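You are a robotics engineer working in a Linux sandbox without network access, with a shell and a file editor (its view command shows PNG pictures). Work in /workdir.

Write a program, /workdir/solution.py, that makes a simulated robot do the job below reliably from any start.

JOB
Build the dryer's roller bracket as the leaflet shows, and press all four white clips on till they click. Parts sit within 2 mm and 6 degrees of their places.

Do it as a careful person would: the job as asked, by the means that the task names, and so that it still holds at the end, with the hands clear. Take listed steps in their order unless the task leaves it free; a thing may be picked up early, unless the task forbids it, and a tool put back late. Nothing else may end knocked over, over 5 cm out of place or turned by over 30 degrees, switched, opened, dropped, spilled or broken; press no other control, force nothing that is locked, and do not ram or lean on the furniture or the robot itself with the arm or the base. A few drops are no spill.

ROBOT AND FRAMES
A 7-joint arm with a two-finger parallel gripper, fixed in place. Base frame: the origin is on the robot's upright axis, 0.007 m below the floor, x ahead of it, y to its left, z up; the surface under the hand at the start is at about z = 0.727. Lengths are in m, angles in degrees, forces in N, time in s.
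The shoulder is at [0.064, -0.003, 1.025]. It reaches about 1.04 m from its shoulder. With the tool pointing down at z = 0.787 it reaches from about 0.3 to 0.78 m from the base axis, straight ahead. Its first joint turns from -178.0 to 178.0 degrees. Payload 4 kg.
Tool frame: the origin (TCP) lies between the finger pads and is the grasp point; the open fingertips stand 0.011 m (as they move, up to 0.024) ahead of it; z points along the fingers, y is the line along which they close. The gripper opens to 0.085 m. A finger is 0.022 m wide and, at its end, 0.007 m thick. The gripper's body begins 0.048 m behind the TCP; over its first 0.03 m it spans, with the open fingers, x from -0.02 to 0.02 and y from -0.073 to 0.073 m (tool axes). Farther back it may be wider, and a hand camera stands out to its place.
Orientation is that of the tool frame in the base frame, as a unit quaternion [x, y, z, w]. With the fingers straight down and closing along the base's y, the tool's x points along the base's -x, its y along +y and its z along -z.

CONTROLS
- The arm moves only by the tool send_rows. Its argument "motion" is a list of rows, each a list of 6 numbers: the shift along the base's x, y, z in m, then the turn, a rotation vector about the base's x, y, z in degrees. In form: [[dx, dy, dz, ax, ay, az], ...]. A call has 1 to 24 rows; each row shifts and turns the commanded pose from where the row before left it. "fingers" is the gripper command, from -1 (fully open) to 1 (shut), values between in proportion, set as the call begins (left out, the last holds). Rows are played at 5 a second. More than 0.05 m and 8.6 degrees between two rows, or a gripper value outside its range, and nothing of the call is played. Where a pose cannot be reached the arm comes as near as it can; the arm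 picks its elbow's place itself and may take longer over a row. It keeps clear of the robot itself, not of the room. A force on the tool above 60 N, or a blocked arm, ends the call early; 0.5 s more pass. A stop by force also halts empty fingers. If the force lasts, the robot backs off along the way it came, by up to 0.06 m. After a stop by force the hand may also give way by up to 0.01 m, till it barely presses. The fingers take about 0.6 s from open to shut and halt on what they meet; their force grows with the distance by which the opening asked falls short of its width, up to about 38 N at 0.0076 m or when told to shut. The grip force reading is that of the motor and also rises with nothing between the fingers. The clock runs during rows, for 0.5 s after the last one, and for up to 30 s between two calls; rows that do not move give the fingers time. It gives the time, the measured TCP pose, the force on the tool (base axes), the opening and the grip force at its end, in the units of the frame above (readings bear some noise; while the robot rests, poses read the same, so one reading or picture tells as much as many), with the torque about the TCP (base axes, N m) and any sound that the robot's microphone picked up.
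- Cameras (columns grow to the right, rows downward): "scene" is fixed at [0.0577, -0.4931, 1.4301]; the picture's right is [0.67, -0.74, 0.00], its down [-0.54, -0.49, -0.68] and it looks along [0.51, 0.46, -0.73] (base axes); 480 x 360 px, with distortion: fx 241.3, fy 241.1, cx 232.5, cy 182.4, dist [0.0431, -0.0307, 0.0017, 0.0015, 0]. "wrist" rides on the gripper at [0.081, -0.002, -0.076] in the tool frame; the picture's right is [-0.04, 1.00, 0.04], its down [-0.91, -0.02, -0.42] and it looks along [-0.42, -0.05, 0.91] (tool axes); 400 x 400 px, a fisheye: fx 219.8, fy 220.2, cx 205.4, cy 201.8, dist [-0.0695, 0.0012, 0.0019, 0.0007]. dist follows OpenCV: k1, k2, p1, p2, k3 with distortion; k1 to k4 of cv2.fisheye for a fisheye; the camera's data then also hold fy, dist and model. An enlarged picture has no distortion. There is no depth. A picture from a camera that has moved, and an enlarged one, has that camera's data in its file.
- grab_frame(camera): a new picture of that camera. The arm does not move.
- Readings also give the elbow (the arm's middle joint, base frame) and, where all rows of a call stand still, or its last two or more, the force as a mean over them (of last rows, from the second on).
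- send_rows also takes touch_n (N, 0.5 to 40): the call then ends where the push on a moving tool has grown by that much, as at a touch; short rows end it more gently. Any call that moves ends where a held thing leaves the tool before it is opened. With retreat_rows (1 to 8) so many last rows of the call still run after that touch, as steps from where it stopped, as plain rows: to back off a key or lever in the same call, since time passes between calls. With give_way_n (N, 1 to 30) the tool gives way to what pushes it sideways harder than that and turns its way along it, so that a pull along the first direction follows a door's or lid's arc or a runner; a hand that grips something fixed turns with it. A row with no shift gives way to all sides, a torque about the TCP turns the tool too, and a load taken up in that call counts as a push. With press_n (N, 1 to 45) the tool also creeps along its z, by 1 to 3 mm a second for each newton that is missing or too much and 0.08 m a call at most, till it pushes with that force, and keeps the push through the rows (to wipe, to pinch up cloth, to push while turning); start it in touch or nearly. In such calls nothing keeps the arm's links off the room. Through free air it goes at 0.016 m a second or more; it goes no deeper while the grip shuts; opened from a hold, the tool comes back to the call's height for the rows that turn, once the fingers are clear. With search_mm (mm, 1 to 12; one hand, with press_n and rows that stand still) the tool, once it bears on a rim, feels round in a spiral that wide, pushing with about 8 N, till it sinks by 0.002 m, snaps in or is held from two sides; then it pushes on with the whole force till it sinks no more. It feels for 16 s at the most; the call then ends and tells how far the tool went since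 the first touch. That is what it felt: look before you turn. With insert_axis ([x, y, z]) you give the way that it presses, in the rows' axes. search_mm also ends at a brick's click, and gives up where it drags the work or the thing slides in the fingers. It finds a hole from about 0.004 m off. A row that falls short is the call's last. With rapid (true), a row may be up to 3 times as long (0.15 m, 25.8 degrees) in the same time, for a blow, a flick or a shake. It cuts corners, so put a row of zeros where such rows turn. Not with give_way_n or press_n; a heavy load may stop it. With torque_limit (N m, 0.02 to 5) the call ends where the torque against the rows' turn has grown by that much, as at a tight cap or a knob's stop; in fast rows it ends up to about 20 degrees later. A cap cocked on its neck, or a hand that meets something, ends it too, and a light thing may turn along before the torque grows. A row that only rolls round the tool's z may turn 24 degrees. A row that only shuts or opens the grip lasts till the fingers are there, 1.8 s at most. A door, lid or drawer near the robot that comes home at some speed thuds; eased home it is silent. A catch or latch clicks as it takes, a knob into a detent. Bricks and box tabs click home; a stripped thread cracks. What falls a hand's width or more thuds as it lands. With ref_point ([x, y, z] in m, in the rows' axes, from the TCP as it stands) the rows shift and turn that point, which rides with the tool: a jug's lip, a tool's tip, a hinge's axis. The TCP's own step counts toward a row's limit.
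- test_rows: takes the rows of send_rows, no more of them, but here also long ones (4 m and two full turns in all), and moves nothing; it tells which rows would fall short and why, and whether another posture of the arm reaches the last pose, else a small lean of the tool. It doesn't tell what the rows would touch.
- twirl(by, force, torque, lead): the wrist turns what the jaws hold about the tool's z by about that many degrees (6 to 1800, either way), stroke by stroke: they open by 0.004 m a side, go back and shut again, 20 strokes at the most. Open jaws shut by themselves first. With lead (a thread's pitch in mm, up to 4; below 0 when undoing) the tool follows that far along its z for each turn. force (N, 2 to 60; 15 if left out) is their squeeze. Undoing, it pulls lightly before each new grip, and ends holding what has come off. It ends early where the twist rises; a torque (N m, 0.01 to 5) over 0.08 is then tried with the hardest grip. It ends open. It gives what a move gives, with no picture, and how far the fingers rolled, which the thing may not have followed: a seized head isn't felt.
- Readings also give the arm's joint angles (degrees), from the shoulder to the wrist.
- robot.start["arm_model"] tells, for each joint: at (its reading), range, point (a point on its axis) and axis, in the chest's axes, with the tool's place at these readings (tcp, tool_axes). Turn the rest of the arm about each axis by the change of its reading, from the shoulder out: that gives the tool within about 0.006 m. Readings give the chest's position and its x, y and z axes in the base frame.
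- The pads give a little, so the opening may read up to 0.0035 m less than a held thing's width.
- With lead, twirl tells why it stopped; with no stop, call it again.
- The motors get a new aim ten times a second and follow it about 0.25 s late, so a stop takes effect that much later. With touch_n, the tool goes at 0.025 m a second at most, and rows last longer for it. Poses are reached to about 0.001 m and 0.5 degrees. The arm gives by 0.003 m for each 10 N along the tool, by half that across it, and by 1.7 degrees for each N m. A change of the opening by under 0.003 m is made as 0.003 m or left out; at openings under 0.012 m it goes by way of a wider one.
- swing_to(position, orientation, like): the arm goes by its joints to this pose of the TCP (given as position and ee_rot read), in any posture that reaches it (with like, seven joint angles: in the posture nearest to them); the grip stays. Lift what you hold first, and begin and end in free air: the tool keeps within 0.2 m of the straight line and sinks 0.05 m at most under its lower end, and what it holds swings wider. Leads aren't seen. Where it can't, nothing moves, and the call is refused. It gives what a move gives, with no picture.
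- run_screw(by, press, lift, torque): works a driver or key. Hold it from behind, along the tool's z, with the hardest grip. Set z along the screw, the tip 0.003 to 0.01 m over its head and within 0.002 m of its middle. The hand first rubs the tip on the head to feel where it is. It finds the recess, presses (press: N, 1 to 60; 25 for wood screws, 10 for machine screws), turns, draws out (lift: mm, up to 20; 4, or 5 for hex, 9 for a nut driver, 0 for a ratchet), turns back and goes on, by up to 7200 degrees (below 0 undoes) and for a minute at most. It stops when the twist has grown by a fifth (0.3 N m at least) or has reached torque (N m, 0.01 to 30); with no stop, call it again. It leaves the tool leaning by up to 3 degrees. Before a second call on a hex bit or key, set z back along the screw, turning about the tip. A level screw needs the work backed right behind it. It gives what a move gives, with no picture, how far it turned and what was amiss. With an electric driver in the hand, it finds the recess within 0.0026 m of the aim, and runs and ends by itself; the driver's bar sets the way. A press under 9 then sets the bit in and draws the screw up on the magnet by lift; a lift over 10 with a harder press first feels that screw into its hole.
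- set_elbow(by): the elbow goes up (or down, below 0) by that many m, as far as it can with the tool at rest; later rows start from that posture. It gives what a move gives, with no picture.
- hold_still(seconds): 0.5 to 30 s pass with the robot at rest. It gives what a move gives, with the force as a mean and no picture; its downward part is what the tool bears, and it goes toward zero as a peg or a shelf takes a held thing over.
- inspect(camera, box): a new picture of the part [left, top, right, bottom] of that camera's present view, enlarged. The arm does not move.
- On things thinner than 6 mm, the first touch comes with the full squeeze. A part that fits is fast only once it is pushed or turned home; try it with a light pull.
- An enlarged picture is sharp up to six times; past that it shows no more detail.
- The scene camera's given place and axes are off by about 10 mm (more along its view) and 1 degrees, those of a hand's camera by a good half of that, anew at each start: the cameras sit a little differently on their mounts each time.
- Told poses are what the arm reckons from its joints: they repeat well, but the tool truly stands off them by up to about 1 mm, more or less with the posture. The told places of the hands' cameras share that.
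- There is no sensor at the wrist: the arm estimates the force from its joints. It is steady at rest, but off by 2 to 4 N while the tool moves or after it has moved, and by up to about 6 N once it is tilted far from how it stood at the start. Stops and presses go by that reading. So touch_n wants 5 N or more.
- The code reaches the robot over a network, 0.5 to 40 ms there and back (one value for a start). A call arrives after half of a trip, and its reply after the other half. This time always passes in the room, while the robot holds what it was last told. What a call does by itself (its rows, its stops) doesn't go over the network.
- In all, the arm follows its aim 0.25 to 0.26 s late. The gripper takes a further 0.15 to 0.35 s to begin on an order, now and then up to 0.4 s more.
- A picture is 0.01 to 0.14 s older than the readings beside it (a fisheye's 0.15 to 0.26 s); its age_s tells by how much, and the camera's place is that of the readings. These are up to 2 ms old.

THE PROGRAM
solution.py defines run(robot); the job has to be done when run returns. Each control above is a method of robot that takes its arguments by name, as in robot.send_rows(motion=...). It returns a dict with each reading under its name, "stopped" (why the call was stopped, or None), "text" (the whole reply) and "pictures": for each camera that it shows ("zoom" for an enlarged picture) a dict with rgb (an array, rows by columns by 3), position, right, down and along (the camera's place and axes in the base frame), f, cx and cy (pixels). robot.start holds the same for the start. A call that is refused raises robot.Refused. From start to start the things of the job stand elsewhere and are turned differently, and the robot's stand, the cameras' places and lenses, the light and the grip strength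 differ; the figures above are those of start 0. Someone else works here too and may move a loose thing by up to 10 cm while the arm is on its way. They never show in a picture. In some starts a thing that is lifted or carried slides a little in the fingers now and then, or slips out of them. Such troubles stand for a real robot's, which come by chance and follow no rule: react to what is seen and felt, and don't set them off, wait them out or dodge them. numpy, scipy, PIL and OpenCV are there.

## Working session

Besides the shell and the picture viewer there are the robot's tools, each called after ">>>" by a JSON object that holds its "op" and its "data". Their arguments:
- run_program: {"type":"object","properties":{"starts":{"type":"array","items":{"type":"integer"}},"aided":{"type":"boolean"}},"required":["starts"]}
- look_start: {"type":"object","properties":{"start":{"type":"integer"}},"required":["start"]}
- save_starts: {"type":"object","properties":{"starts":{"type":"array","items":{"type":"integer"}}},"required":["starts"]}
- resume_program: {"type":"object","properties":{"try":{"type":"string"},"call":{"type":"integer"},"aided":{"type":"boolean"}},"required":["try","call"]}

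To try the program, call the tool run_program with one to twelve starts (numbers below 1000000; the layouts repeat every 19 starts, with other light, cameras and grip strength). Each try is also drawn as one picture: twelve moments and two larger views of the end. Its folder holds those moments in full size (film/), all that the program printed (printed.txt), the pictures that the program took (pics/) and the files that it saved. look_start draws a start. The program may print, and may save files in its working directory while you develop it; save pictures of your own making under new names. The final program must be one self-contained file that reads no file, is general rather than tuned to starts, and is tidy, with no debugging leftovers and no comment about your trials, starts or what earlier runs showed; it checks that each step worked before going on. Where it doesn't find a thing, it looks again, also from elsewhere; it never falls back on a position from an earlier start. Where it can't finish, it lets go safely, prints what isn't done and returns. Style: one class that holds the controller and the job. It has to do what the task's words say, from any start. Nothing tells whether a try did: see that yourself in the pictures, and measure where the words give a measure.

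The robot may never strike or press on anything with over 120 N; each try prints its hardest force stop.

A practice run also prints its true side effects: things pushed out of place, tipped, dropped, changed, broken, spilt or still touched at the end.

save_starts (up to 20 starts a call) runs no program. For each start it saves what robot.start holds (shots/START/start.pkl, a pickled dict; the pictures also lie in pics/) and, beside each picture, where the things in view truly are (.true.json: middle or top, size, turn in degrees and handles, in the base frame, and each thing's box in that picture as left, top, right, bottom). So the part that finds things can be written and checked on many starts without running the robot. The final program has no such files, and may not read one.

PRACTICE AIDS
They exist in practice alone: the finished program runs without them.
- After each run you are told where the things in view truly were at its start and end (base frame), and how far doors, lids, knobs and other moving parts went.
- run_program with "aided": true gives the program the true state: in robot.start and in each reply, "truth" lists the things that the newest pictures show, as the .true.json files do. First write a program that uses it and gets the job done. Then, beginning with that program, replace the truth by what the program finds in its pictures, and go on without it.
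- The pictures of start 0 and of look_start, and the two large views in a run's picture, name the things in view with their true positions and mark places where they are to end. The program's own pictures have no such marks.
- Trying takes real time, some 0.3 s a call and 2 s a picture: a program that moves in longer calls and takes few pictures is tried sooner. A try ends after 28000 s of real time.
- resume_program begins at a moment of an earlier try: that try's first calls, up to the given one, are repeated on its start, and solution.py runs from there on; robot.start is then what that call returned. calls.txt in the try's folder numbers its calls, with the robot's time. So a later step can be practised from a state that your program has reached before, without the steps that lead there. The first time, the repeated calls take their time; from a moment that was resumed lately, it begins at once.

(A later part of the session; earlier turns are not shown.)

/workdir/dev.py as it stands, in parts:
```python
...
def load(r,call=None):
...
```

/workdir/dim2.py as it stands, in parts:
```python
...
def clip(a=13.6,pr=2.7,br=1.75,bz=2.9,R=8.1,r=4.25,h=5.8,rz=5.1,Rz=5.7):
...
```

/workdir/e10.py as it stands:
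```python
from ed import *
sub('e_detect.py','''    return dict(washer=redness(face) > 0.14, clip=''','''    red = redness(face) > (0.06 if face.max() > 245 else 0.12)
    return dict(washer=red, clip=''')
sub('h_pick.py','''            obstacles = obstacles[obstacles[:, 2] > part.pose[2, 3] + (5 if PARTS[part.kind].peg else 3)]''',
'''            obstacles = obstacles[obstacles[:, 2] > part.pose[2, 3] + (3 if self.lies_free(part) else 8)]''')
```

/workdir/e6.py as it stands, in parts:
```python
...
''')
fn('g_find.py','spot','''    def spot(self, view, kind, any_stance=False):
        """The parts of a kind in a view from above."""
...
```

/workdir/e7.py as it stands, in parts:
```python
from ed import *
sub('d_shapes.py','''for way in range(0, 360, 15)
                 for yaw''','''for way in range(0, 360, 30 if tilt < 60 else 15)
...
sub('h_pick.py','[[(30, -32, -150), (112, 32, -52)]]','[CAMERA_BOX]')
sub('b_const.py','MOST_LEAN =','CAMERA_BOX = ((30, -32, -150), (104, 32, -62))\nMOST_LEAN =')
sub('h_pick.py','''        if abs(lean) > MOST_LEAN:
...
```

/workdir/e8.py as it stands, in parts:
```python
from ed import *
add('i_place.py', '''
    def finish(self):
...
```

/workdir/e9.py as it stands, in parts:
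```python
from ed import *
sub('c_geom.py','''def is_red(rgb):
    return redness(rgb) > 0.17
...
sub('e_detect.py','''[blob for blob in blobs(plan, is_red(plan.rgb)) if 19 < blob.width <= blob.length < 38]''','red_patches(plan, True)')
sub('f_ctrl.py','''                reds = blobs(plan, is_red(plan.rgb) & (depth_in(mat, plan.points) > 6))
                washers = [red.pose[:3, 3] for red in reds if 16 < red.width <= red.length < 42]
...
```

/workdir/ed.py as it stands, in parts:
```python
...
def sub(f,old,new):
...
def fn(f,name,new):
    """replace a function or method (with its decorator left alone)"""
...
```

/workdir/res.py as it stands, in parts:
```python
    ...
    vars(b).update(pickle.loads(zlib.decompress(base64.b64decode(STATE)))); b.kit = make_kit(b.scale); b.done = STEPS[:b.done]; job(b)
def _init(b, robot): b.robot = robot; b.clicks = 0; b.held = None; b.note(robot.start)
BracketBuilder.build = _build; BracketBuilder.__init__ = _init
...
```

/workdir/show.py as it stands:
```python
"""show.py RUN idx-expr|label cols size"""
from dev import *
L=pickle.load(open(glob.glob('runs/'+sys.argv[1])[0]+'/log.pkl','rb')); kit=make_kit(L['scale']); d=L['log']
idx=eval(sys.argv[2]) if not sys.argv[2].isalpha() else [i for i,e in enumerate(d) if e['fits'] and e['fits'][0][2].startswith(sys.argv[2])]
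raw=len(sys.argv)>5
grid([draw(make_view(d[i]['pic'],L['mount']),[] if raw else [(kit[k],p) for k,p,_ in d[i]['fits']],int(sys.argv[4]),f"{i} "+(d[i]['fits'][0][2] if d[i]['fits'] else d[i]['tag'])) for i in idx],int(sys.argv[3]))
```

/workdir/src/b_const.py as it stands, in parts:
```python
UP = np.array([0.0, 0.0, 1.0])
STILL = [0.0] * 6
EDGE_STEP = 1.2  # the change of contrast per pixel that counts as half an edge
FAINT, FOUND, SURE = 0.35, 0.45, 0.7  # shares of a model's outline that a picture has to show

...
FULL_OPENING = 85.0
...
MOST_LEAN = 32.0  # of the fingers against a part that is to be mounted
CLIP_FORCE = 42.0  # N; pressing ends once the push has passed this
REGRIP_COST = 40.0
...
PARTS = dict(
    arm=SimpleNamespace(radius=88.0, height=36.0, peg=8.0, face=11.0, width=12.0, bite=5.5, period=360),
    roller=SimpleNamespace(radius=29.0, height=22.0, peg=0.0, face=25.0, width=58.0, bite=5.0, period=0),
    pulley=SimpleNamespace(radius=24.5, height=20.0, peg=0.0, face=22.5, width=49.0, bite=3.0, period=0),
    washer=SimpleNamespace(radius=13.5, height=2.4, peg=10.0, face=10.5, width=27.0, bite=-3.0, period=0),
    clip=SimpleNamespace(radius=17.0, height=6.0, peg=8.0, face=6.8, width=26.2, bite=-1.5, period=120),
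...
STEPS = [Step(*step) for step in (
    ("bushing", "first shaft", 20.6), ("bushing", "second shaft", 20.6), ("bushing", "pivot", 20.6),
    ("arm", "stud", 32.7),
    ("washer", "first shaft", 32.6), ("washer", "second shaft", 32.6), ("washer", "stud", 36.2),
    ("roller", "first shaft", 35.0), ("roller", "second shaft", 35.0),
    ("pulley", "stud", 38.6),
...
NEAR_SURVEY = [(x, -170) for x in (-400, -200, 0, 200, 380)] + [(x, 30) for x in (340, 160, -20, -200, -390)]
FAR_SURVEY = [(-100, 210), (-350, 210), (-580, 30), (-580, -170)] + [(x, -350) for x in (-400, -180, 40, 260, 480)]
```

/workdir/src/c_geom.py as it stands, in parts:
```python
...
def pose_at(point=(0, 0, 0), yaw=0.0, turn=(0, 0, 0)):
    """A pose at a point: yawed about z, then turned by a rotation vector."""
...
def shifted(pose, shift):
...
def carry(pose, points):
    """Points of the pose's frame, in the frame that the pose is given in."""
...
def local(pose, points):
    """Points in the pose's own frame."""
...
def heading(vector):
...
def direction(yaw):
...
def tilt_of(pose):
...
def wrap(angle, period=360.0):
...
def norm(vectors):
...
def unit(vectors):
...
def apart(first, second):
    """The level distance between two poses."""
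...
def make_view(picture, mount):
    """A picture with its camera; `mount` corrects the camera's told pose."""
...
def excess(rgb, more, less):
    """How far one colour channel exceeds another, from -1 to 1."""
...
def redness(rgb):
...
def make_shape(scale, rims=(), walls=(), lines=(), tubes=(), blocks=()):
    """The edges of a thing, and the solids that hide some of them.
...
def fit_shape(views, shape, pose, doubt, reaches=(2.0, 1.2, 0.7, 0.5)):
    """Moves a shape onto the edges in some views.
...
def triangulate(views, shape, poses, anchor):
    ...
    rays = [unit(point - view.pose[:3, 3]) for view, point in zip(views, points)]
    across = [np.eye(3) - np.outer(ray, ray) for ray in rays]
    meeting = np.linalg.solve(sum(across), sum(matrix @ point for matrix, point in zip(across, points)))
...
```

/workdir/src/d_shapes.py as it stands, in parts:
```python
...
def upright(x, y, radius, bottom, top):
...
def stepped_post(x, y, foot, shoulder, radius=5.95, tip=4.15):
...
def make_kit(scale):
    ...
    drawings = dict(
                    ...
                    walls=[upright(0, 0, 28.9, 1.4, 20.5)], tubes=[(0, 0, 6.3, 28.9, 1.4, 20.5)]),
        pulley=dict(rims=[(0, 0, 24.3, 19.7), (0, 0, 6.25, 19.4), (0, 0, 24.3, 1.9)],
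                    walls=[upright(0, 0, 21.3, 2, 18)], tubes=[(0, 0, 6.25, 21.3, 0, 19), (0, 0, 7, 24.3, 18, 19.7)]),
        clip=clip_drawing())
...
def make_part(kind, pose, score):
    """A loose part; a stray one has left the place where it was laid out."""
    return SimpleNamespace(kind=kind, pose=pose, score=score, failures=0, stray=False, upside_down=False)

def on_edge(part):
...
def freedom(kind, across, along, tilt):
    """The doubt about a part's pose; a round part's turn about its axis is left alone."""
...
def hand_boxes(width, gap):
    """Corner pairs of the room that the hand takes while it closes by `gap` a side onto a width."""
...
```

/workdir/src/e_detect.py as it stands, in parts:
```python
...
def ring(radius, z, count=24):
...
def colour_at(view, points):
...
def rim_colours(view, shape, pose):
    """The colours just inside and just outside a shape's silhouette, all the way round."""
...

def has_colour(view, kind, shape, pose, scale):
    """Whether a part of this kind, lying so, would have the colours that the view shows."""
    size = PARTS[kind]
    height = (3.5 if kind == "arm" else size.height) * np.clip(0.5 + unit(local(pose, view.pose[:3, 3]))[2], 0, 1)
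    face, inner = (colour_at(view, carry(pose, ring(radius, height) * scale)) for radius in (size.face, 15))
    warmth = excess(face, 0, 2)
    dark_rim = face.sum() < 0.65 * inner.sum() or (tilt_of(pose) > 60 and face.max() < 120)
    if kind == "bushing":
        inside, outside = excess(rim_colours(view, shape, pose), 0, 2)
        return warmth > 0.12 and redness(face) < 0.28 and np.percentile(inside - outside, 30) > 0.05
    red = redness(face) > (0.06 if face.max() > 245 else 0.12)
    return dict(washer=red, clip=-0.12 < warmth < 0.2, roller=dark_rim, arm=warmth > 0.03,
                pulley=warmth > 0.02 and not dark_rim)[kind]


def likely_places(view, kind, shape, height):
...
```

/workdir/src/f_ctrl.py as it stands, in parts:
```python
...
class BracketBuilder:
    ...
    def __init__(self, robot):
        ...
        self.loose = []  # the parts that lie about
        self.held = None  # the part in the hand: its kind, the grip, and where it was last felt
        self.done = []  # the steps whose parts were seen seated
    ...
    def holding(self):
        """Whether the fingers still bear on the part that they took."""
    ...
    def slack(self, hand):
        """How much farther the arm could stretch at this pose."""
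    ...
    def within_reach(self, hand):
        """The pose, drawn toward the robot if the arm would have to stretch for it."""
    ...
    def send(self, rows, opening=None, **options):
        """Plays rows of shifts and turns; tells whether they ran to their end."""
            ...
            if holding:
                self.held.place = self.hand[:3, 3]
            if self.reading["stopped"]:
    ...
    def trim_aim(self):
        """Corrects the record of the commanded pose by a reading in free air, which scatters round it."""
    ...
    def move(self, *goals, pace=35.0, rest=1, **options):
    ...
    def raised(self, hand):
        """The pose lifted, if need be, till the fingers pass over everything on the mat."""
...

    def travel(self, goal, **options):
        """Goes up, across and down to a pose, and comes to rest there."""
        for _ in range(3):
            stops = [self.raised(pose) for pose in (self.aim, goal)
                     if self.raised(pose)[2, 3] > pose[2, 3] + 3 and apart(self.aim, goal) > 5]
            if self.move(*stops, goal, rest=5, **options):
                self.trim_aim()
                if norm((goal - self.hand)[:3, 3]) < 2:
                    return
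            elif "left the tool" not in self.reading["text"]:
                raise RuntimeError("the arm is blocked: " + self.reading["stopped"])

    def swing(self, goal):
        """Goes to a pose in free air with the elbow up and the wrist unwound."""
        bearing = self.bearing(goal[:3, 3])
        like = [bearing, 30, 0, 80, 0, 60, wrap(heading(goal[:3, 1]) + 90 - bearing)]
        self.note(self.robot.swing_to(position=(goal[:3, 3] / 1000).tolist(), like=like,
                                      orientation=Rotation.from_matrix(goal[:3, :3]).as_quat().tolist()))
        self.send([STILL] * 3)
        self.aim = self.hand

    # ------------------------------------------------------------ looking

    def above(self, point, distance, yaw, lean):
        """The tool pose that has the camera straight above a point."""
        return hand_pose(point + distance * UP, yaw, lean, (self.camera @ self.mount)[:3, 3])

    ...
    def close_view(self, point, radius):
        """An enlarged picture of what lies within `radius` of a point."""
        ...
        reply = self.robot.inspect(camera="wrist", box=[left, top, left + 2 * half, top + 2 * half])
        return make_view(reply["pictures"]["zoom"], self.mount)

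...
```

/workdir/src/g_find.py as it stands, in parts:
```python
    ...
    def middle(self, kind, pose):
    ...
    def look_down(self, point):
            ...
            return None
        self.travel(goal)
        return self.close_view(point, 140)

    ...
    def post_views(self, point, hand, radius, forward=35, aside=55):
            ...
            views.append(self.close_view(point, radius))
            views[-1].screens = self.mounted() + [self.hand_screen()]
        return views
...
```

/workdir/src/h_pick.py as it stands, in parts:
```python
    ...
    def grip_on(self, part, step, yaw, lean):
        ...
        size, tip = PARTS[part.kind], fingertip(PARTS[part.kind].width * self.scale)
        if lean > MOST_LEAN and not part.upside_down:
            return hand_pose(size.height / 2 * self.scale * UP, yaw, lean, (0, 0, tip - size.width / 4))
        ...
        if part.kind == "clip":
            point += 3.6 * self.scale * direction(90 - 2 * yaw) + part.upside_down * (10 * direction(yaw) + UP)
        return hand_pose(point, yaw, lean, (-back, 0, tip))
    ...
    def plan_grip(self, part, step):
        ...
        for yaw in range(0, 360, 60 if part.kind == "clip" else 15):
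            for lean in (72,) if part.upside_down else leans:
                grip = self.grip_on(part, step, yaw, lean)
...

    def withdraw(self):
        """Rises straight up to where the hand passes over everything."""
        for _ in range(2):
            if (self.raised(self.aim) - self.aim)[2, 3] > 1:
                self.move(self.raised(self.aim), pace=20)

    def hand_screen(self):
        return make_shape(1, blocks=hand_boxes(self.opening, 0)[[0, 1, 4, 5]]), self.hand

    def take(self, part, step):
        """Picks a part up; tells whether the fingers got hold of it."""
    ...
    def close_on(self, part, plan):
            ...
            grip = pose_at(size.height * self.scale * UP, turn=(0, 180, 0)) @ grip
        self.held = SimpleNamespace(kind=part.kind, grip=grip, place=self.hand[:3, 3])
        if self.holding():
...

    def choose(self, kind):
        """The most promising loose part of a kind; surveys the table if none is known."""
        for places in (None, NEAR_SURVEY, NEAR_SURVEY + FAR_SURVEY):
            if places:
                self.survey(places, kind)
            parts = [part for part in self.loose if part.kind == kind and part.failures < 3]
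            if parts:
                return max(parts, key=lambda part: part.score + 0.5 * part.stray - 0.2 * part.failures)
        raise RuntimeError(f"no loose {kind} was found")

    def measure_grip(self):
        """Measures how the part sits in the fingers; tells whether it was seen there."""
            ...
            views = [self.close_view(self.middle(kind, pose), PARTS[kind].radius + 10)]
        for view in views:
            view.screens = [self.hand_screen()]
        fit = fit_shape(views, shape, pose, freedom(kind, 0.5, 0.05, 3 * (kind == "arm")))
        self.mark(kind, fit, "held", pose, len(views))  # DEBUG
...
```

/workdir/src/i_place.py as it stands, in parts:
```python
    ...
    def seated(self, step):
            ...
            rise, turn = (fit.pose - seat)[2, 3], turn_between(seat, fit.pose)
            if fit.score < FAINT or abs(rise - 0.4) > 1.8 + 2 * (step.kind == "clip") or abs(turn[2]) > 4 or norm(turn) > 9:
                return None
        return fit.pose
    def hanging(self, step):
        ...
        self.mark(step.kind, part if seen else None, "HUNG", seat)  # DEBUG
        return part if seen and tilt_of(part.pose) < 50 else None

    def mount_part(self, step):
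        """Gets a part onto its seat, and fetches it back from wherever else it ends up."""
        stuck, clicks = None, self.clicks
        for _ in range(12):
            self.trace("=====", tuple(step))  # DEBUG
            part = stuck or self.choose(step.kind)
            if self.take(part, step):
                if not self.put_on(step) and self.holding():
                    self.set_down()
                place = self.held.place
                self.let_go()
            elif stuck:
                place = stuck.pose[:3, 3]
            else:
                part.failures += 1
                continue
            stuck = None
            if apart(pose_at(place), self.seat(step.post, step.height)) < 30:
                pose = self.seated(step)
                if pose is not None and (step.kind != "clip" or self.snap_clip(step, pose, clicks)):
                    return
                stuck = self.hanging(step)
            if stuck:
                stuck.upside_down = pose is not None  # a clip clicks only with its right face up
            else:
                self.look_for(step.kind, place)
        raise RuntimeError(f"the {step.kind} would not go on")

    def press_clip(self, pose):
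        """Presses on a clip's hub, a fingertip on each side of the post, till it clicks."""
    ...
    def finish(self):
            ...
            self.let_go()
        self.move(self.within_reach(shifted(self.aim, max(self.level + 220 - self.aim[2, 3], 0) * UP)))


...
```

View /workdir/v/m.png

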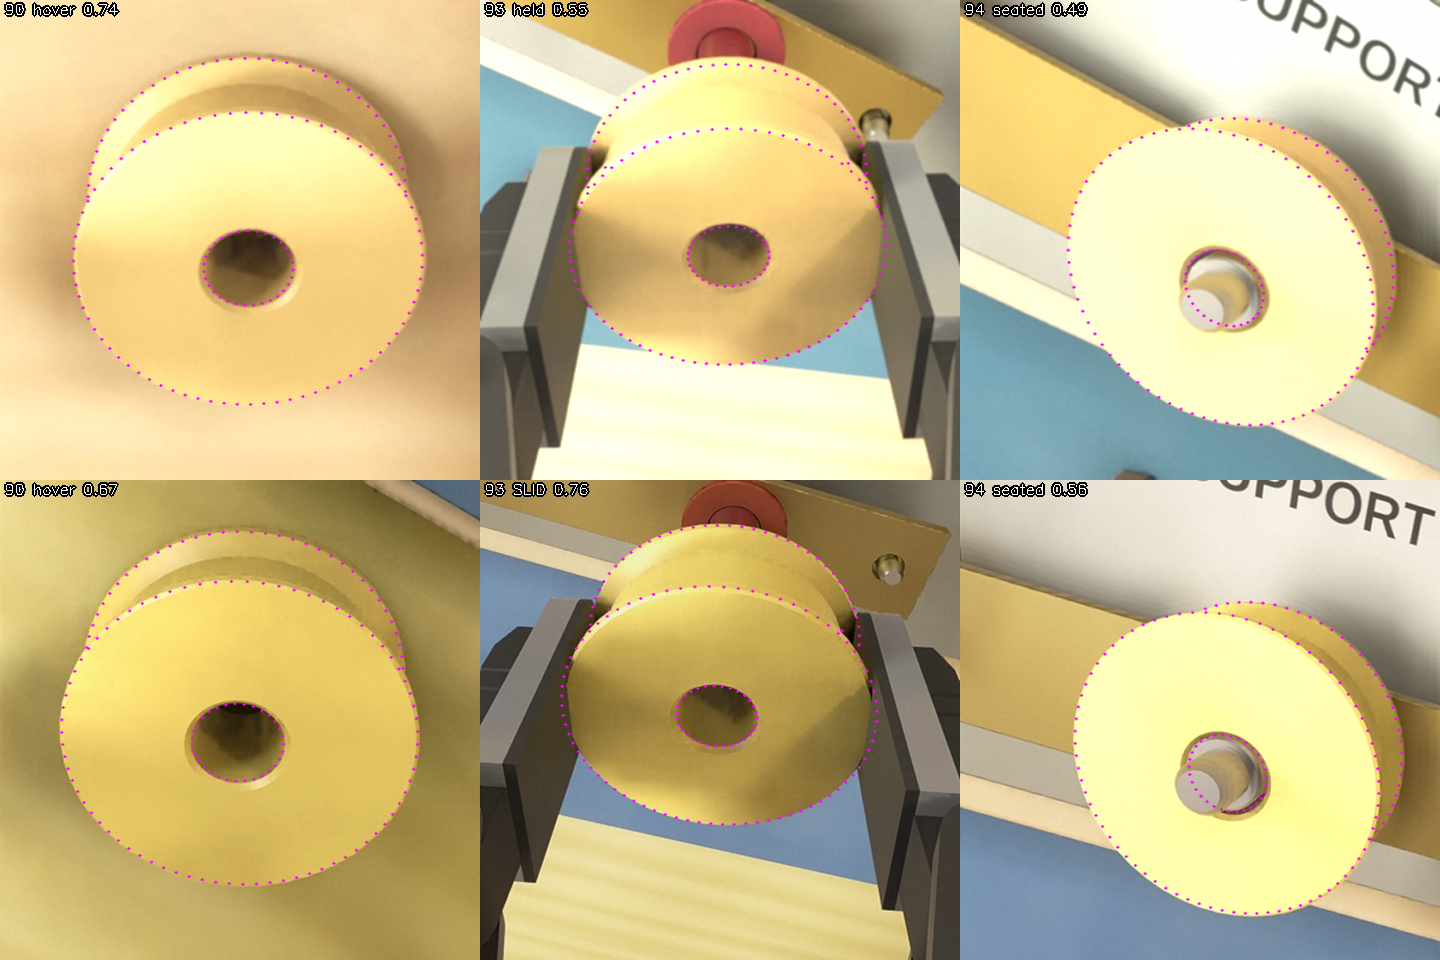

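```bash
cd /workdir && cat > t_pul.py <<'EOF'
from dev import *
D=[]
for r in sorted(glob.glob('runs/02[12]_*')):
    if r.endswith('256'): continue
    L,b,V=load(r[5:]); d=L['log']
    for i,e in enumerate(d):
        if e['fits'] and e['fits'][0][0]=='pulley' and float(e['fits'][0][2].split()[1])>.4:
            p=e['fits'][0][1]; h=pose_at(np.array(e['reading']['position'])*1000); h[:3,:3]=Rotation.from_quat(e['reading']['ee_rot']).as_matrix()
            scr=[(make_shape(1, blocks=hand_boxes(e['reading']['opening']*1000, 0)[[0, 1, 4, 5]]),h)]
            if e['tag']=='take': vs=[V(i-1),V(i)]; vs[1].screens=scr; D.append(('hover',b.scale,vs,p))
            elif e['tag']=='measure_grip': vs=[V(i)]; vs[0].screens=scr; D.append(('held',b.scale,vs,p))
            elif e['fits'][0][2].startswith('seated') and d[i-1]['fits'][0][2].startswith('seated'):
                vs=[V(i-1),V(i)]
                for v in vs: v.screens=[(make_shape(b.scale,**stepped_post(0,0,-2,20.9)),p)]
                D.append(('seated',b.scale,vs,p))
def model(q): return dict(rims=[(0,0,q[0],q[1]),(0,0,q[2],q[3]),(0,0,q[4],q[5])],walls=[upright(0,0,21.3,2,18)],tubes=[(0,0,q[2],21.3,0,min(19,q[3])),(0,0,7,q[0],18,q[1])])
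def ev(q,show=False):
    S={}
    for k,s,vs,p in D:
        f=max((fit_shape(vs,make_shape(s,**model(q)),shifted(p,dz*UP),freedom('pulley',2,2,1)) for dz in ((0,1.5) if k=='held' else (0,))),key=score_of); S.setdefault(k,[]).append((f.score,(f.pose-p)[2,3]))
    if show: print(np.array(q),{k:(round(np.mean(v,0)[0],2),round(np.min(v,0)[0],2),round(np.mean(v,0)[1],2)) for k,v in S.items()},flush=True)
    return np.mean([np.mean(v,0)[0] for v in S.values()])
q=[24.3,19.7,6.25,19.4,24.3,1.9]; best=ev(q,True)
for rnd,st in enumerate((1,1,.5)):
    for j,h in ((0,.15),(2,.15),(3,.4),(4,.2),(5,.5)):
        for sg in (1,-1):
            ok=False
            while True:
                t=list(q); t[j]+=sg*h*st; v=ev(t)
                if v>best+.001: q,best,ok=t,v,True
                else: break
            if ok: break
    ev(q,True)
EOF
timeout 560 python3 t_pul.py | sed 's/np.float64//g'
```

```text
[24.3  19.7   6.25 19.4  24.3   1.9 ] {'hover': ((0.72), (0.6), (0.79)), 'held': ((0.75), (0.6), (0.61)), 'seated': ((0.67), (0.57), (0.4))}
[24.45 19.7   6.25 19.8  24.7   1.9 ] {'hover': ((0.82), (0.67), (-0.04)), 'held': ((0.76), (0.73), (0.01)), 'seated': ((0.81), (0.64), (0.16))}
[24.45 19.7   6.25 19.4  24.7   1.4 ] {'hover': ((0.82), (0.66), (0.03)), 'held': ((0.81), (0.79), (-0.0)), 'seated': ((0.8), (0.64), (0.16))}
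[24.45 19.7   6.33 19.6  24.6   0.9 ] {'hover': ((0.82), (0.7), (0.08)), 'held': ((0.83), (0.8), (-0.36)), 'seated': ((0.82), (0.63), (0.16))}
```

```bash
cd /workdir && python3 lg.py 022_start205 845 980 | grep -v "=====\|mat \|turned" | cut -c1-140; grep -n "left the tool" runs/022_start205/moves.txt | cut -c1-120; python3 show.py 022_start205 "170,249,301,302,330,332,334,336,338,339,340,341" 6 250
```

```text
846p300 bracket [661.79 17.19 735.1 ] -78.48 [0.31 0.52 0.25 0.32 0.2 0.22]
846p300 loose a47 w84 c64 b59 b52
848p301 examine clip NONE
850p302 found clip NONE
870p312 bracket [661.79 17.04 735.38] -78.47 [0.3 0.51 0.24 0.32 0.2 0.22]
870p312 loose a47 w84 b59
904p329 bracket [661.76 17.19 735.13] -78.41 [0.32 0.5 0.24 0.33 0.2 0.22]
904p329 loose a46 w85 c63 c63 b58 c55 c53 b52 c46
907p330 examine clip NONE
909p331 found clip NONE
911p332 examine clip NONE
913p333 found clip NONE
915p334 examine clip NONE
917p335 found clip NONE
921p336 examine clip NONE
925p337 found clip NONE
929p338 examine clip 0.57 [499.78 531.03 731.94] tilt 65.73
933p339 hover clip 0.58 [52.99 -114.41 93.8 ] miss 0.19
933p339 DRAG clip [598.13 453.42 843.31] [0.39 0.92 0. ]
943p340 found clip 0.54 [480.79 349.96 732.6 ] tilt 95.02
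947p341 examine clip NONE
949p342 found clip NONE
973p352 bracket [660.89 17.76 734.82] -78.38 [0.31 0.46 0.23 0.3 0.2 0.23]
973p352 loose a47 w87 c64 b51
977p353 examine clip NONE
979p354 found clip NONE
234:337 travel<put_on<mount_part 9 [ 59.91 -49.72  -7.44]  [636.7 133.4 839.2] F [0.5, 1.7, 3.4] op 16.5 0.1 [17 49  9 7
314:477 travel<look_down<<genexpr> 10 [  -5.84 -166.85    0.08]  [ 388.2 -109.   977.4] F [0.8, 2.1, 2.4] op 16.5 0.1 [ 
410:649 travel<look_down<<genexpr> 14 [-98.6  265.9  130.78]  [437.3 396.7 978. ] F [0.4, 1.6, 0.6] op 15.9 0.1 [ 73  33
```

View /workdir/v/m.png

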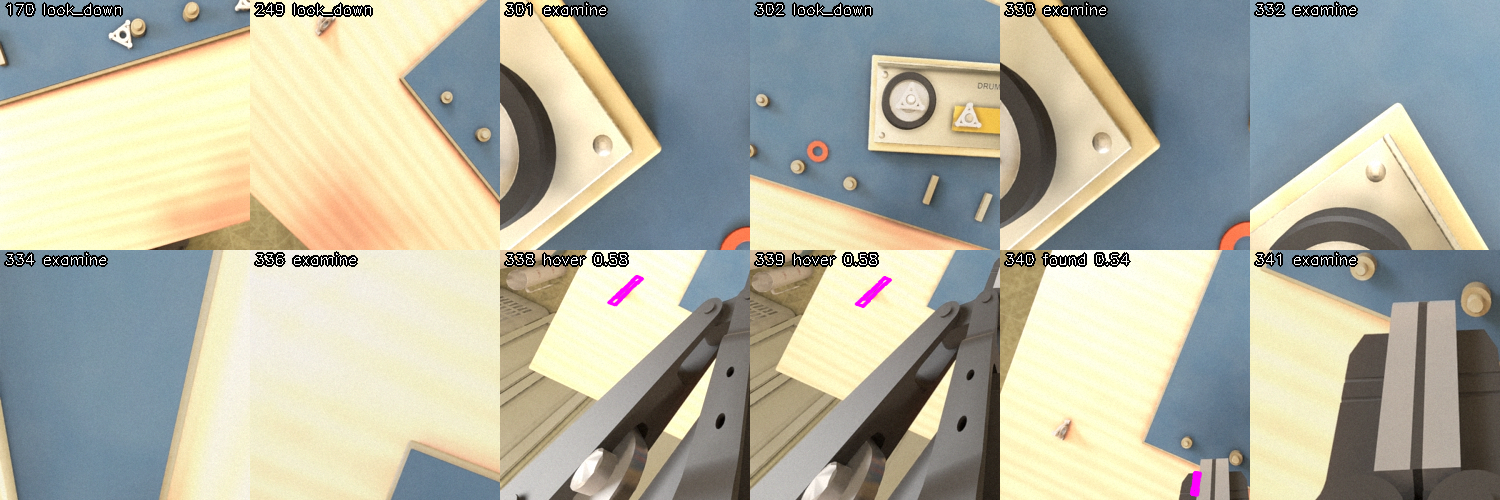

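```bash
cd /workdir && awk '$1>=914 && $1<=936' runs/022_start205/moves.txt | sed 's/  */ /g; s/F \[[^]]*\]//; s/{[^}]*}//' | cut -c1-170
```

```text
914 travel<examine<take 17 [ 163.09 -176.01 -130.86] [764.5 -16.6 847.6]  op 20.5 0.0 [166 -80 90 28 85 99 86] 
916 travel<look_down<look_for 18 [-76.4 79.49 130.46] [687.7 63.1 977.9]  op 20.5 0.1 [155 -66 85 64 77 96 -37] 
918 travel<examine<take 17 [ 102.72 353.61 -128.43] [750.1 273.9 901.2]  op 20.5 0.0 [175 -75 91 59 89 79 -36] ['out of reach, approached as far as the arm can: row 8 (ro
919 travel<examine<take 10 [ 40.48 142.71 -51.9 ] [750.1 273.6 900.7]  op 20.5 0.2 [175 -74 92 59 88 78 -36] ['out of reach, approached as far as the arm can: row 1 (row 
920 travel<examine<take 10 [ 40.48 143.01 -51.4 ] [749.9 274.5 900.6]  op 20.5 0.2 [175 -74 92 59 88 78 -36] ['out of reach, approached as far as the arm can: row 1 (row 
922 travel<look_down<look_for 10 [ 56.52 154.15 54.17] [750.7 275.6 900.6]  op 20.5 0.0 [175 -74 92 59 88 78 -36] ['out of reach, approached as far as the arm can: row 1 
923 travel<look_down<look_for 10 [ 55.72 153.05 54.17] [750.5 276.7 900.7]  op 20.5 0.0 [175 -74 92 59 88 78 -36] ['out of reach, approached as far as the arm can: row 1 
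924 travel<look_down<look_for 10 [ 55.92 151.95 54.07] [751.4 277.7 901.7]  op 20.5 0.1 [175 -74 92 60 88 77 -36] ['out of reach, approached as far as the arm can: row 1 
926 travel<examine<take 15 [-280.53 182.51 -54.68] [738.7 285.1 899.2]  op 20.5 0.0 [175 -75 90 61 89 79 -35] ['out of reach, approached as far as the arm can: row 1 (row
927 travel<examine<take 15 [-267.83 175.11 -52.18] [730.2 289.8 897.1]  op 20.5 0.0 [175 -75 90 61 88 79 -34] ['out of reach, approached as far as the arm can: row 1 (row
928 travel<examine<take 15 [-259.33 170.41 -50.08] [722.3 293.5 896.4]  op 20.5 0.1 [175 -75 90 62 87 80 -33] ['out of reach, approached as far as the arm can: row 1 (row
930 travel<take<mount_part 17 [-227.29 244.76 -119.77]  [721.2 293.9 896.4]  op 31.6 0.0 [175 -74 91 62 86 79 -34] ['out of reach, approached as far as the arm can: row 1
931 travel<take<mount_part 17 [-226.19 244.36 -119.77]  [721.1 293.9 896.1]  op 31.6 0.1 [175 -74 91 62 86 79 -34] ['out of reach, approached as far as the arm can: row 1
932 travel<take<mount_part 17 [-226.09 244.36 -119.47]  [720.5 294.4 896. ]  op 31.6 0.0 [175 -74 91 63 86 79 -34] ['out of reach, approached as far as the arm can: row 1
934 travel<drag<take 13 [-128.64 144.31 -21.19]  [719.5 294.8 896. ]  op 0.0 31.8 [175 -74 91 63 86 79 -33] ['out of reach, approached as far as the arm can: row 1 (row 1
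935 travel<drag<take 13 [-127.64 143.91 -21.19]  [718.9 294.8 896. ]  op 0.0 31.6 [175 -74 91 63 86 79 -34] ['out of reach, approached as far as the arm can: row 1 (row 1
936 travel<drag<take 13 [-127.04 143.91 -21.19]  [717.4 295.7 896. ]  op 0.0 32.2 [176 -74 91 62 86 79 -32] ['out of reach, approached as far as the arm can: row 1 (row 1
```

```bash
cd /workdir && cat > jt.py <<'EOF'
import re,glob,sys,numpy as np
for r in sorted(glob.glob('runs/'+sys.argv[1])):
    J=np.array([[int(l.split()[0])]+[int(x) for x in re.search(r'op \S+ \S+ \[([-\d ]+)\]',l)[1].split()] for l in open(r+'/moves.txt')])
    print(r[5:],'j3',J[::max(len(J)//14,1),3],'max',abs(J[6:,3]).max(),'j7',abs(J[6:,7]).max(),'reach',sum('out of reach' in l for l in open(r+'/moves.txt')))
EOF
python3 jt.py '02[12]*' 2>&1 | cut -c1-140; python3 jt.py '022*5' | cut -c1-150
```

```text
021_start16 j3 [ 35   0  -4   0  -8  -1 -10  -2   0  -2   2   0  15   6   8] max 36 j7 137 reach 0
021_start204 j3 [-11 -12 -12 -13 -13 -11 -11   2   2   2] max 11 j7 4 reach 0
021_start212 j3 [-47 -12   1   0   2  10   5  10   6  -3   6   8   6   5] max 21 j7 99 reach 3
021_start231 j3 [-57 -15  11   8  15  15   7  14  13  14  11  27   3  16  17] max 29 j7 99 reach 0
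021_start234 j3 [ 6 -1 10  7 10 14  3 12  2 14 14 44 24 16 28] max 47 j7 137 reach 0
021_start247 j3 [ 44   0  10  21   5  12   5  11  11   9   3  18 -12   7   8] max 35 j7 134 reach 0
021_start256 j3 [ 37 -10  -9 -13 -13 -18 -15   3   3   1   1 -10 -10  -9 -10   2  -8   1
   1   2] max 15 j7 102 reach 0
021_start257 j3 [ 33 -11  -3   2  -8  -1  -8   0  -3   2  -5  -7 -32  10  -4] max 36 j7 132 reach 0
022_start204 j3 [-11 -13  -4  -4  -8  -4 -16  -4   1  -3  -6   4  -6  -4  -4] max 27 j7 100 reach 0
022_start205 j3 [-94 -14   0  13   9   4  16  65  55  37  47  45  56  92  75] max 114 j7 167 reach 38
022_start211 j3 [24  1  9 12 10 10 -6  8 10  9  6  7  6  1  6] max 29 j7 130 reach 0
022_start223 j3 [-40  -6  -5  -7  -5 -12  -5  -6 -10  -1 -11   6 -10  -5  -5] max 25 j7 103 reach 0
022_start238 j3 [ -3 -11  -5  -7   4  -9  -4   3  -3   1  -4   6   0  -2   0] max 38 j7 132 reach 0
022_start256 j3 [ 37 -10  -3   7  11  14  10   9   9  19   6  14  20  42  44] max 79 j7 128 reach 0
022_start205 j3 [-94 -14   0  13   9   4  16  65  55  37  47  45  56  92  75] max 114 j7 167 reach 38
```

```bash
cd /workdir && cp -r src src_022 && cat > e11.py <<'EOF'
from ed import *
sub('d_shapes.py','''rims=[(0, 0, 24.3, 19.7), (0, 0, 6.25, 19.4), (0, 0, 24.3, 1.9)]''','''rims=[(0, 0, 24.5, 19.7), (0, 0, 6.3, 19.5), (0, 0, 24.65, 1.3)]''')
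sub('d_shapes.py','''tubes=[(0, 0, 6.25, 21.3, 0, 19), (0, 0, 7, 24.3, 18, 19.7)]''','''tubes=[(0, 0, 6.3, 21.3, 0, 19), (0, 0, 7, 24.5, 18, 19.7)]''')
sub('d_shapes.py','score=score, failures=0, stray','score=score, stray')
sub('b_const.py','FAINT, FOUND, SURE = 0.35, 0.45, 0.7 ','FAINT, FOUND, CLEAR, SURE = 0.35, 0.45, 0.53, 0.7 ')
sub('c_geom.py','across = [np.eye(3) - np.outer(ray, ray) for ray in rays]','across = [np.eye(3) - 0.999 * np.outer(ray, ray) for ray in rays]')
fn('e_detect.py','has_colour','''
def has_colour(view, kind, shape, pose, scale):
    """Whether a part of this kind, lying so, would have the colours that the view shows."""
    size = PARTS[kind]
    height = (3.5 if kind == "arm" else size.height) * np.clip(0.5 + unit(local(pose, view.pose[:3, 3]))[2], 0, 1)
    face, inner = (colour_at(view, carry(pose, ring(radius, height) * scale)) for radius in (size.face, 15))
    warmth = excess(face, 0, 2)
    glare = face[0] > 248 and tilt_of(pose) < 20
    dark_rim = face.sum() < 0.65 * inner.sum() or (tilt_of(pose) > 60 and face.max() < 120)
    if kind == "bushing":
        inside, outside = excess(rim_colours(view, shape, pose), 0, 2)
        return warmth > 0.12 - 0.04 * glare and redness(face) < 0.28 and np.percentile(inside - outside, 30) > 0.05
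    return dict(washer=redness(face) > 0.1 or (glare and warmth > 0.1), clip=-0.12 < warmth < 0.2, roller=dark_rim,
                arm=warmth > 0.03 or glare, pulley=(warmth > 0.03 or glare) and not dark_rim)[kind]
''')
fn('f_ctrl.py','travel','''
    def travel(self, goal, **options):
        """Goes up, across and down to a pose, and comes to rest there."""
        for _ in range(3):
            if abs(self.reading["joint angles"][2]) > MOST_ELBOW_DRIFT and not self.holding():
                self.stand_clear()
                self.swing(self.aim)
            stops = [self.raised(pose) for pose in (self.aim, goal)
                     if self.raised(pose)[2, 3] > pose[2, 3] + 3 and apart(self.aim, goal) > 5]
            if self.move(*stops, goal, rest=5, **options):
                self.trim_aim()
                if norm((goal - self.hand)[:3, 3]) < 2:
                    return
            elif "left the tool" not in self.reading["text"]:
                raise RuntimeError("the arm is blocked: " + self.reading["stopped"])

    def withdraw(self):
        """Rises straight up to where the hand passes over everything."""
        for _ in range(2):
            if (self.raised(self.aim) - self.aim)[2, 3] > 1:
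                self.move(self.raised(self.aim), pace=20)

    def stand_clear(self):
        self.withdraw()
        self.move(self.within_reach(shifted(self.aim, max(self.level + 220 - self.aim[2, 3], 0) * UP)))
''')
sub('h_pick.py','''    def withdraw(self):
        """Rises straight up to where the hand passes over everything."""
        for _ in range(2):
            if (self.raised(self.aim) - self.aim)[2, 3] > 1:
                self.move(self.raised(self.aim), pace=20)

    def hand_screen(self):
        return make_shape(1, blocks=hand_boxes(self.opening, 0)[[0, 1, 4, 5]]), self.hand

''','')
sub('b_const.py','CLIP_FORCE =','MOST_ELBOW_DRIFT = 35.0  # of the third joint, before the arm is straightened up\nCLIP_FORCE =')
fn('f_ctrl.py','swing','''
    def swing(self, goal):
        """Goes to a pose in free air with the elbow up and the wrist unwound."""
        bearing = self.bearing(goal[:3, 3])
        like = [bearing, 30, 0, 80, 0, 60, wrap(heading(goal[:3, 1]) + 90 - bearing)]
        try:
            self.robot.swing_to(position=(goal[:3, 3] / 1000).tolist(), like=like,
                                orientation=Rotation.from_matrix(goal[:3, :3]).as_quat().tolist())
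        except self.robot.Refused:
            self.move(goal)
        self.send([STILL] * 3)
        self.aim = self.hand
''')
sub('f_ctrl.py','''        return make_view(reply["pictures"]["zoom"], self.mount)''','''        view = make_view(reply["pictures"]["zoom"], self.mount)
        view.screens.append((make_shape(1, blocks=hand_boxes(self.opening, 0)[[0, 1, 4, 5]]), self.hand))
        return view''')
sub('g_find.py','views[-1].screens = self.mounted() + [self.hand_screen()]','views[-1].screens += self.mounted()')
sub('g_find.py','''        self.travel(goal)
        return self.close_view(point, 140)''','''        self.travel(goal, opening=None if self.holding() else FULL_OPENING)
        return self.close_view(point, 140)''')
sub('h_pick.py','''        for view in views:
            view.screens = [self.hand_screen()]
''','')
fn('h_pick.py','take','''
    def approach(self, part, step):
        """Measures a part from above and from just over its grip; returns that grip's plan, or None if it is not there."""
        size = PARTS[part.kind]
        from_above = self.examine(part, heading((part.pose @ self.plan_grip(part, step).grip)[:3, 0]))
        if from_above is None:
            return None
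        plan = self.plan_grip(part, step)
        self.travel(shifted(part.pose @ plan.grip, (size.height + 22) * UP),
                    opening=size.width * self.scale + 2 * plan.gap)
        from_grip = self.close_view(self.middle(part.kind, part.pose), min(size.radius + 8, 55))
        fit = self.locate([from_above, from_grip], part.kind, part.pose)
        self.mark(part.kind, fit, "hover", part.pose, 2)  # DEBUG
        if fit.score < FAINT or fit.miss > 1.5:
            return None
        part.pose = fit.pose
        return plan

    def take(self, part, step):
        """Picks a part up; tells whether the fingers got hold of it."""
        plan = self.approach(part, step)
        if plan is None:
            self.forget(part)
            if part.score > SURE:
                self.look_for(part.kind, part.pose[:3, 3])
            return False
        if on_edge(part) or (plan.crowding > 60 / (1 + 5 * self.misses_at(part)) and self.lies_free(part)):
            self.drag(part)
            return False
        goal = part.pose @ plan.grip
        self.trace("plan", plan.cost, plan.crowding, "gap", plan.gap, "lean", 180 - tilt_of(plan.grip), "slack", self.slack(goal))  # DEBUG
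        self.move(shifted(goal, (PARTS[part.kind].height + 6) * UP))
        if not self.settle(goal, 0.8, touch_n=8):
            self.withdraw()
            return False
        return self.close_on(part, plan)
''')
fn('h_pick.py','look_for','''
    def look_for(self, kind, point, upside_down=False):
        """Looks for a part of a kind around the place where it has gone missing."""
        view, known = self.look_down(np.r_[point[:2], self.level]), len(self.loose)
        self.remember(self.spot(view, kind, any_stance=True) if view else [])
        for part in self.loose[known:]:
            part.stray, part.upside_down = True, upside_down
        self.mark(kind, self.loose[known] if self.loose[known:] else None, "found")  # DEBUG
        self.trace("candidates", *[p.score for p in self.loose[known:]])  # DEBUG

    def misses_at(self, part):
        return sum(miss.kind == part.kind and self.covers(miss.kind, miss.pose, part) for miss in self.misses)

    def promise(self, part):
        return part.score - 0.12 * self.misses_at(part)
''')
fn('h_pick.py','choose','''
    def choose(self, kind):
        """The most promising loose part of a kind, strays first; surveys the table if none is known."""
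        for places in (None, NEAR_SURVEY, NEAR_SURVEY + FAR_SURVEY):
            if places:
                self.survey(places, kind)
            parts = [part for part in self.loose if part.kind == kind and self.promise(part) > FOUND]
            if parts:
                return max(parts, key=lambda part: (part.stray, self.promise(part)))
        raise RuntimeError(f"no loose {kind} was found")
''')
sub('f_ctrl.py','''        self.held = None  # the part''','''        self.misses = []  # the parts, as they were last seen, that could not be taken
        self.held = None  # the part''')
sub('h_pick.py','if lean > MOST_LEAN and not part.upside_down:','if lean > MOST_LEAN and tilt_of(part.pose) > 30:')
sub('h_pick.py','+ part.upside_down * (10 * direction(yaw) + UP)','+ (lean > MOST_LEAN) * (10 * direction(yaw) + UP)')
sub('h_pick.py','for lean in (72,) if part.upside_down else leans:','for lean in (TURN_OVER_LEAN,) if part.upside_down and self.lies_free(part) else leans:')
sub('b_const.py','CLIP_FORCE =','TURN_OVER_LEAN = 70.0  # of the fingers against a clip that is to be laid on its other face\nCLIP_FORCE =')
sub('i_place.py','''            if fit.score < FAINT or abs(rise - 0.4) > 1.8 + 2 * (step.kind == "clip") or abs(turn[2]) > 4 or norm(turn) > 9:
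                return None''','''            placed = apart(fit.pose, seat) < 3 and abs(rise - 0.4) < 1.8 + 2 * (step.kind == "clip")
            if fit.score < CLEAR or not placed or abs(turn[2]) > 4 or norm(turn) > 9:
                return None''')
sub('i_place.py','return part if seen and tilt_of(part.pose) < 50 else None','return part if seen and (tilt_of(part.pose) < 50 or part.score > SURE) else None')
fn('i_place.py','mount_part','''
    def mount_part(self, step):
        """Gets a part onto its seat, and fetches it back from wherever else it ends up."""
        stuck, clicks = None, self.clicks
        for _ in range(20):
            self.trace("=====", tuple(step))  # DEBUG
            part = stuck or self.choose(step.kind)
            if self.take(part, step):
                if not self.put_on(step) and self.holding():
                    self.set_down()
                left = self.held.hand @ np.linalg.inv(self.held.grip)
                self.let_go()
            elif stuck:
                left = stuck.pose
            else:
                self.misses.append(part)
                continue
            stuck = None
            if apart(left, self.seat(step.post, step.height)) < 30:
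                pose = self.seated(step)
                if pose is not None and (step.kind != "clip" or self.snap_clip(step, pose, clicks)):
                    return
                stuck = self.hanging(step)
            if stuck:
                stuck.upside_down = pose is not None  # a clip clicks only with its right face up
            else:
                self.look_for(step.kind, left[:3, 3], step.kind == "clip" and tilt_of(left) > 100)
        raise RuntimeError(f"the {step.kind} would not go on")
''')
sub('f_ctrl.py','self.held.place = self.hand[:3, 3]','self.held.hand = self.hand')
sub('h_pick.py','grip=grip, place=self.hand[:3, 3])','grip=grip, hand=self.hand)')
sub('i_place.py','''        self.move(self.within_reach(shifted(self.aim, max(self.level + 220 - self.aim[2, 3], 0) * UP)))
''','''        self.stand_clear()
''')
EOF
python3 e11.py && sed -i 's/b.held = None; b.note/b.held = None; b.misses = []; b.note/' res.py && cat > j.py <<'EOF'
def job(b):
    step = STEPS[len(b.done)]; b.aim = b.hand
    b.loose = [p for p in b.loose if norm(p.pose[:2, 3] - (537, 309)) > 10]
    print(b.seated(step)); first = [b.hanging(step)]; ch = b.choose
    b.choose = lambda k: first.pop() if first else ch(k)
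    b.mount_part(step)
EOF
python3 res.py 022_start205 340 j.py
```

```text
1557 lines
checkpoints [45, 71, 99, 125, 160, 186, 214, 239, 264, 290, 323, 344, 369, 741, 784, 826] using 323
```

>>> {"op": "resume_program", "data": {"try": "022_start205", "call": 340}}

```text
start 205: the program ran to its end; ended at 847 s after 181 calls; force stops 0; side effects: none; picture: runs/023_start205/film.png
truly, at the start (base frame, m): dryer roller bracket middle [0.66, 0.017, 0.769], turned -78.0 degrees; bronze bushing middle [0.465, 0.323, 0.728], turned 128.0 degrees; red fiber washer middle [0.532, 0.245, 0.745], turned 85.0 degrees; black drum roller middle [0.62, 0.358, 0.745], turned -97.0 degrees; red fiber washer middle [0.537, 0.309, 0.745], turned -76.0 degrees; bronze bushing middle [0.547, -0.092, 0.74], turned -71.0 degrees; red fiber washer middle [0.504, -0.166, 0.745], turned 57.0 degrees; black drum roller middle [0.559, -0.295, 0.745], turned -30.0 degrees; red fiber washer middle [0.501, -0.228, 0.745], turned -83.0 degrees; bronze bushing middle [0.504, 0.452, 0.728], turned -50.0 degrees; idler arm middle [0.537, 0.022, 0.76], turned 95.0 degrees; red fiber washer middle [0.528, 0.177, 0.745], turned 100.0 degrees; yellow idler pulley middle [0.44, -0.082, 0.732], turned -132.0 degrees; white retaining clip middle [0.604, 0.302, 0.745], turned -98.0 degrees; white retaining clip middle [0.568, -0.232, 0.745], turned -94.0 degrees; white retaining clip middle [0.538, 0.375, 0.745], turned -95.0 degrees
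truly, at the end (base frame, m): dryer roller bracket middle [0.66, 0.017, 0.769], turned -79.0 degrees; red fiber washer middle [0.637, 0.134, 0.794], turned 54.0 degrees; black drum roller middle [0.637, 0.134, 0.78], turned -123.0 degrees; red fiber washer middle [0.637, 0.134, 0.792], turned -72.0 degrees; black drum roller middle [0.684, -0.1, 0.78], turned -10.0 degrees; idler arm middle [0.649, 0.012, 0.785], turned -79.0 degrees; yellow idler pulley middle [0.652, -0.005, 0.783], turned -60.0 degrees; white retaining clip middle [0.604, 0.302, 0.745], turned -98.0 degrees; white retaining clip middle [0.568, -0.232, 0.745], turned -94.0 degrees; white retaining clip middle [0.538, 0.375, 0.745], turned -95.0 degrees; white retaining clip middle [0.493, -0.295, 0.745], turned -105.0 degrees; dryer parts board middle [0.631, 0.032, 0.736], turned -94.0 degrees
None
built 846
```

```bash
cd /workdir && python3 lg.py 023_start205 0 200 | grep -v "post \|feel\|lowered\|free" | cut -c1-120 | head -60
```

```text
4p1 seated washer 0.0 [-0.45 0.59 -4.09] miss 0.00
6p2 examine washer 0.93 [634.82 137.24 799.31] tilt 38.22
6p2 HUNG washer 0.93 [-0.42 2.94 7.36] [-23.9 -32.5 -63.5]
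6p2 ===== ('washer', 'first shaft', 57.0)
8p3 examine washer 0.88 [634.84 136.87 798.94] tilt 37.31
10p4 hover washer 0.88 [0.01 0.06 2.05] miss 0.09
10p4 plan 8.95 0.18 gap 8 lean 20.0 slack 175.95
13p4 closed -10.03 0.2 [-0.01 -0.05 -0.29] [1.5, 0.8, 2.2]
15p4 ===== ('washer', 'first shaft', 57.0)
20p5 examine washer 1.0 [532.59 245.51 745.8 ] tilt 0.19
22p6 hover washer 0.95 [0. 0.05 -0.56] miss 0.11
22p6 plan 0.0 0.0 gap 8 lean 0.0 slack 200.12
25p6 closed -0.03 35.5 [0.08 0.04 0.32] [-0.2, 0.4, 1.4]
33p9 held washer 0.79 [-0.58 0.3 -0. ] [0. 0. 0.]
43p11 seated washer 0.77 [-0.39 -0.01 3. ] miss 0.08
45p12 examine washer 0.93 [636.91 134.39 793.32] tilt 1.46
45p12 HUNG washer 0.93 [-0.19 0.2 2.02] [1.5 0.4 78.5]
45p12 ===== ('washer', 'first shaft', 57.0)
47p13 examine washer 0.86 [636.83 134.41 793.59] tilt 1.75
49p14 hover washer 0.82 [0.02 -0.06 0.43] miss 0.05
49p14 plan 0.02 0.0 gap 8 lean 0.0 slack 134.47
52p14 closed -0.63 34.3 [0.19 0.05 0.84] [0.1, 2.1, 5.0]
60p17 held washer 0.74 [-0.63 0.36 0.01] [0. 0. 0.]
72p20 held washer 0.75 [0.03 -0.04 0. ] [0. 0. 0.]
82p22 seated washer 0.87 [0.05 -0.31 3.04] miss 0.17
84p23 examine washer 0.85 [637.13 133.92 794.52] tilt 0.7
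84p23 HUNG washer 0.85 [-0.02 -0.26 3.31] [0.5 -0.6 78.5]
84p23 ===== ('washer', 'first shaft', 57.0)
86p24 examine washer 0.82 [637.04 133.99 794.84] tilt 0.43
88p25 hover washer 0.78 [-0.06 -0.01 -1.21] miss 0.15
88p25 plan 0.0 0.0 gap 8 lean 0.0 slack 134.5
91p25 closed -0.83 39.6 [0.53 0.15 1.52] [0.0, 0.8, 5.6]
99p28 held washer 0.72 [-0.69 -0.13 0.01] [0. 0. 0.]
110p31 held washer 0.73 [0.06 0.25 0. ] [0. 0. 0.]
121p34 held washer 0.71 [-0.28 0.03 0.01] [0. 0. 0.]
132p37 held washer 0.69 [0.4 0.1 0. ] [0. 0. 0.]
142p39 seated washer 0.85 [0.34 -0.07 2.58] miss 0.20
144p40 examine washer 0.91 [637.53 133.99 794.31] tilt 1.61
144p40 HUNG washer 0.91 [0.39 -0.38 2.91] [0.8 1.5 78.5]
144p40 ===== ('washer', 'first shaft', 57.0)
146p41 examine washer 0.88 [637.59 134.07 794.29] tilt 0.22
148p42 hover washer 0.76 [0.01 0.22 -0.16] miss 0.42
148p42 plan 0.0 0.0 gap 8 lean 0.0 slack 133.81
151p42 closed -0.63 33.2 [0.36 0.09 1.02] [-0.5, 2.1, 5.0]
159p45 held washer 0.78 [-0.36 -0.1 0. ] [0. 0. 0.]
170p48 held washer 0.78 [-0.2 0.1 0. ] [0. 0. 0.]
180p50 seated washer 0.76 [-0.03 0.02 2.15] miss 0.03
```

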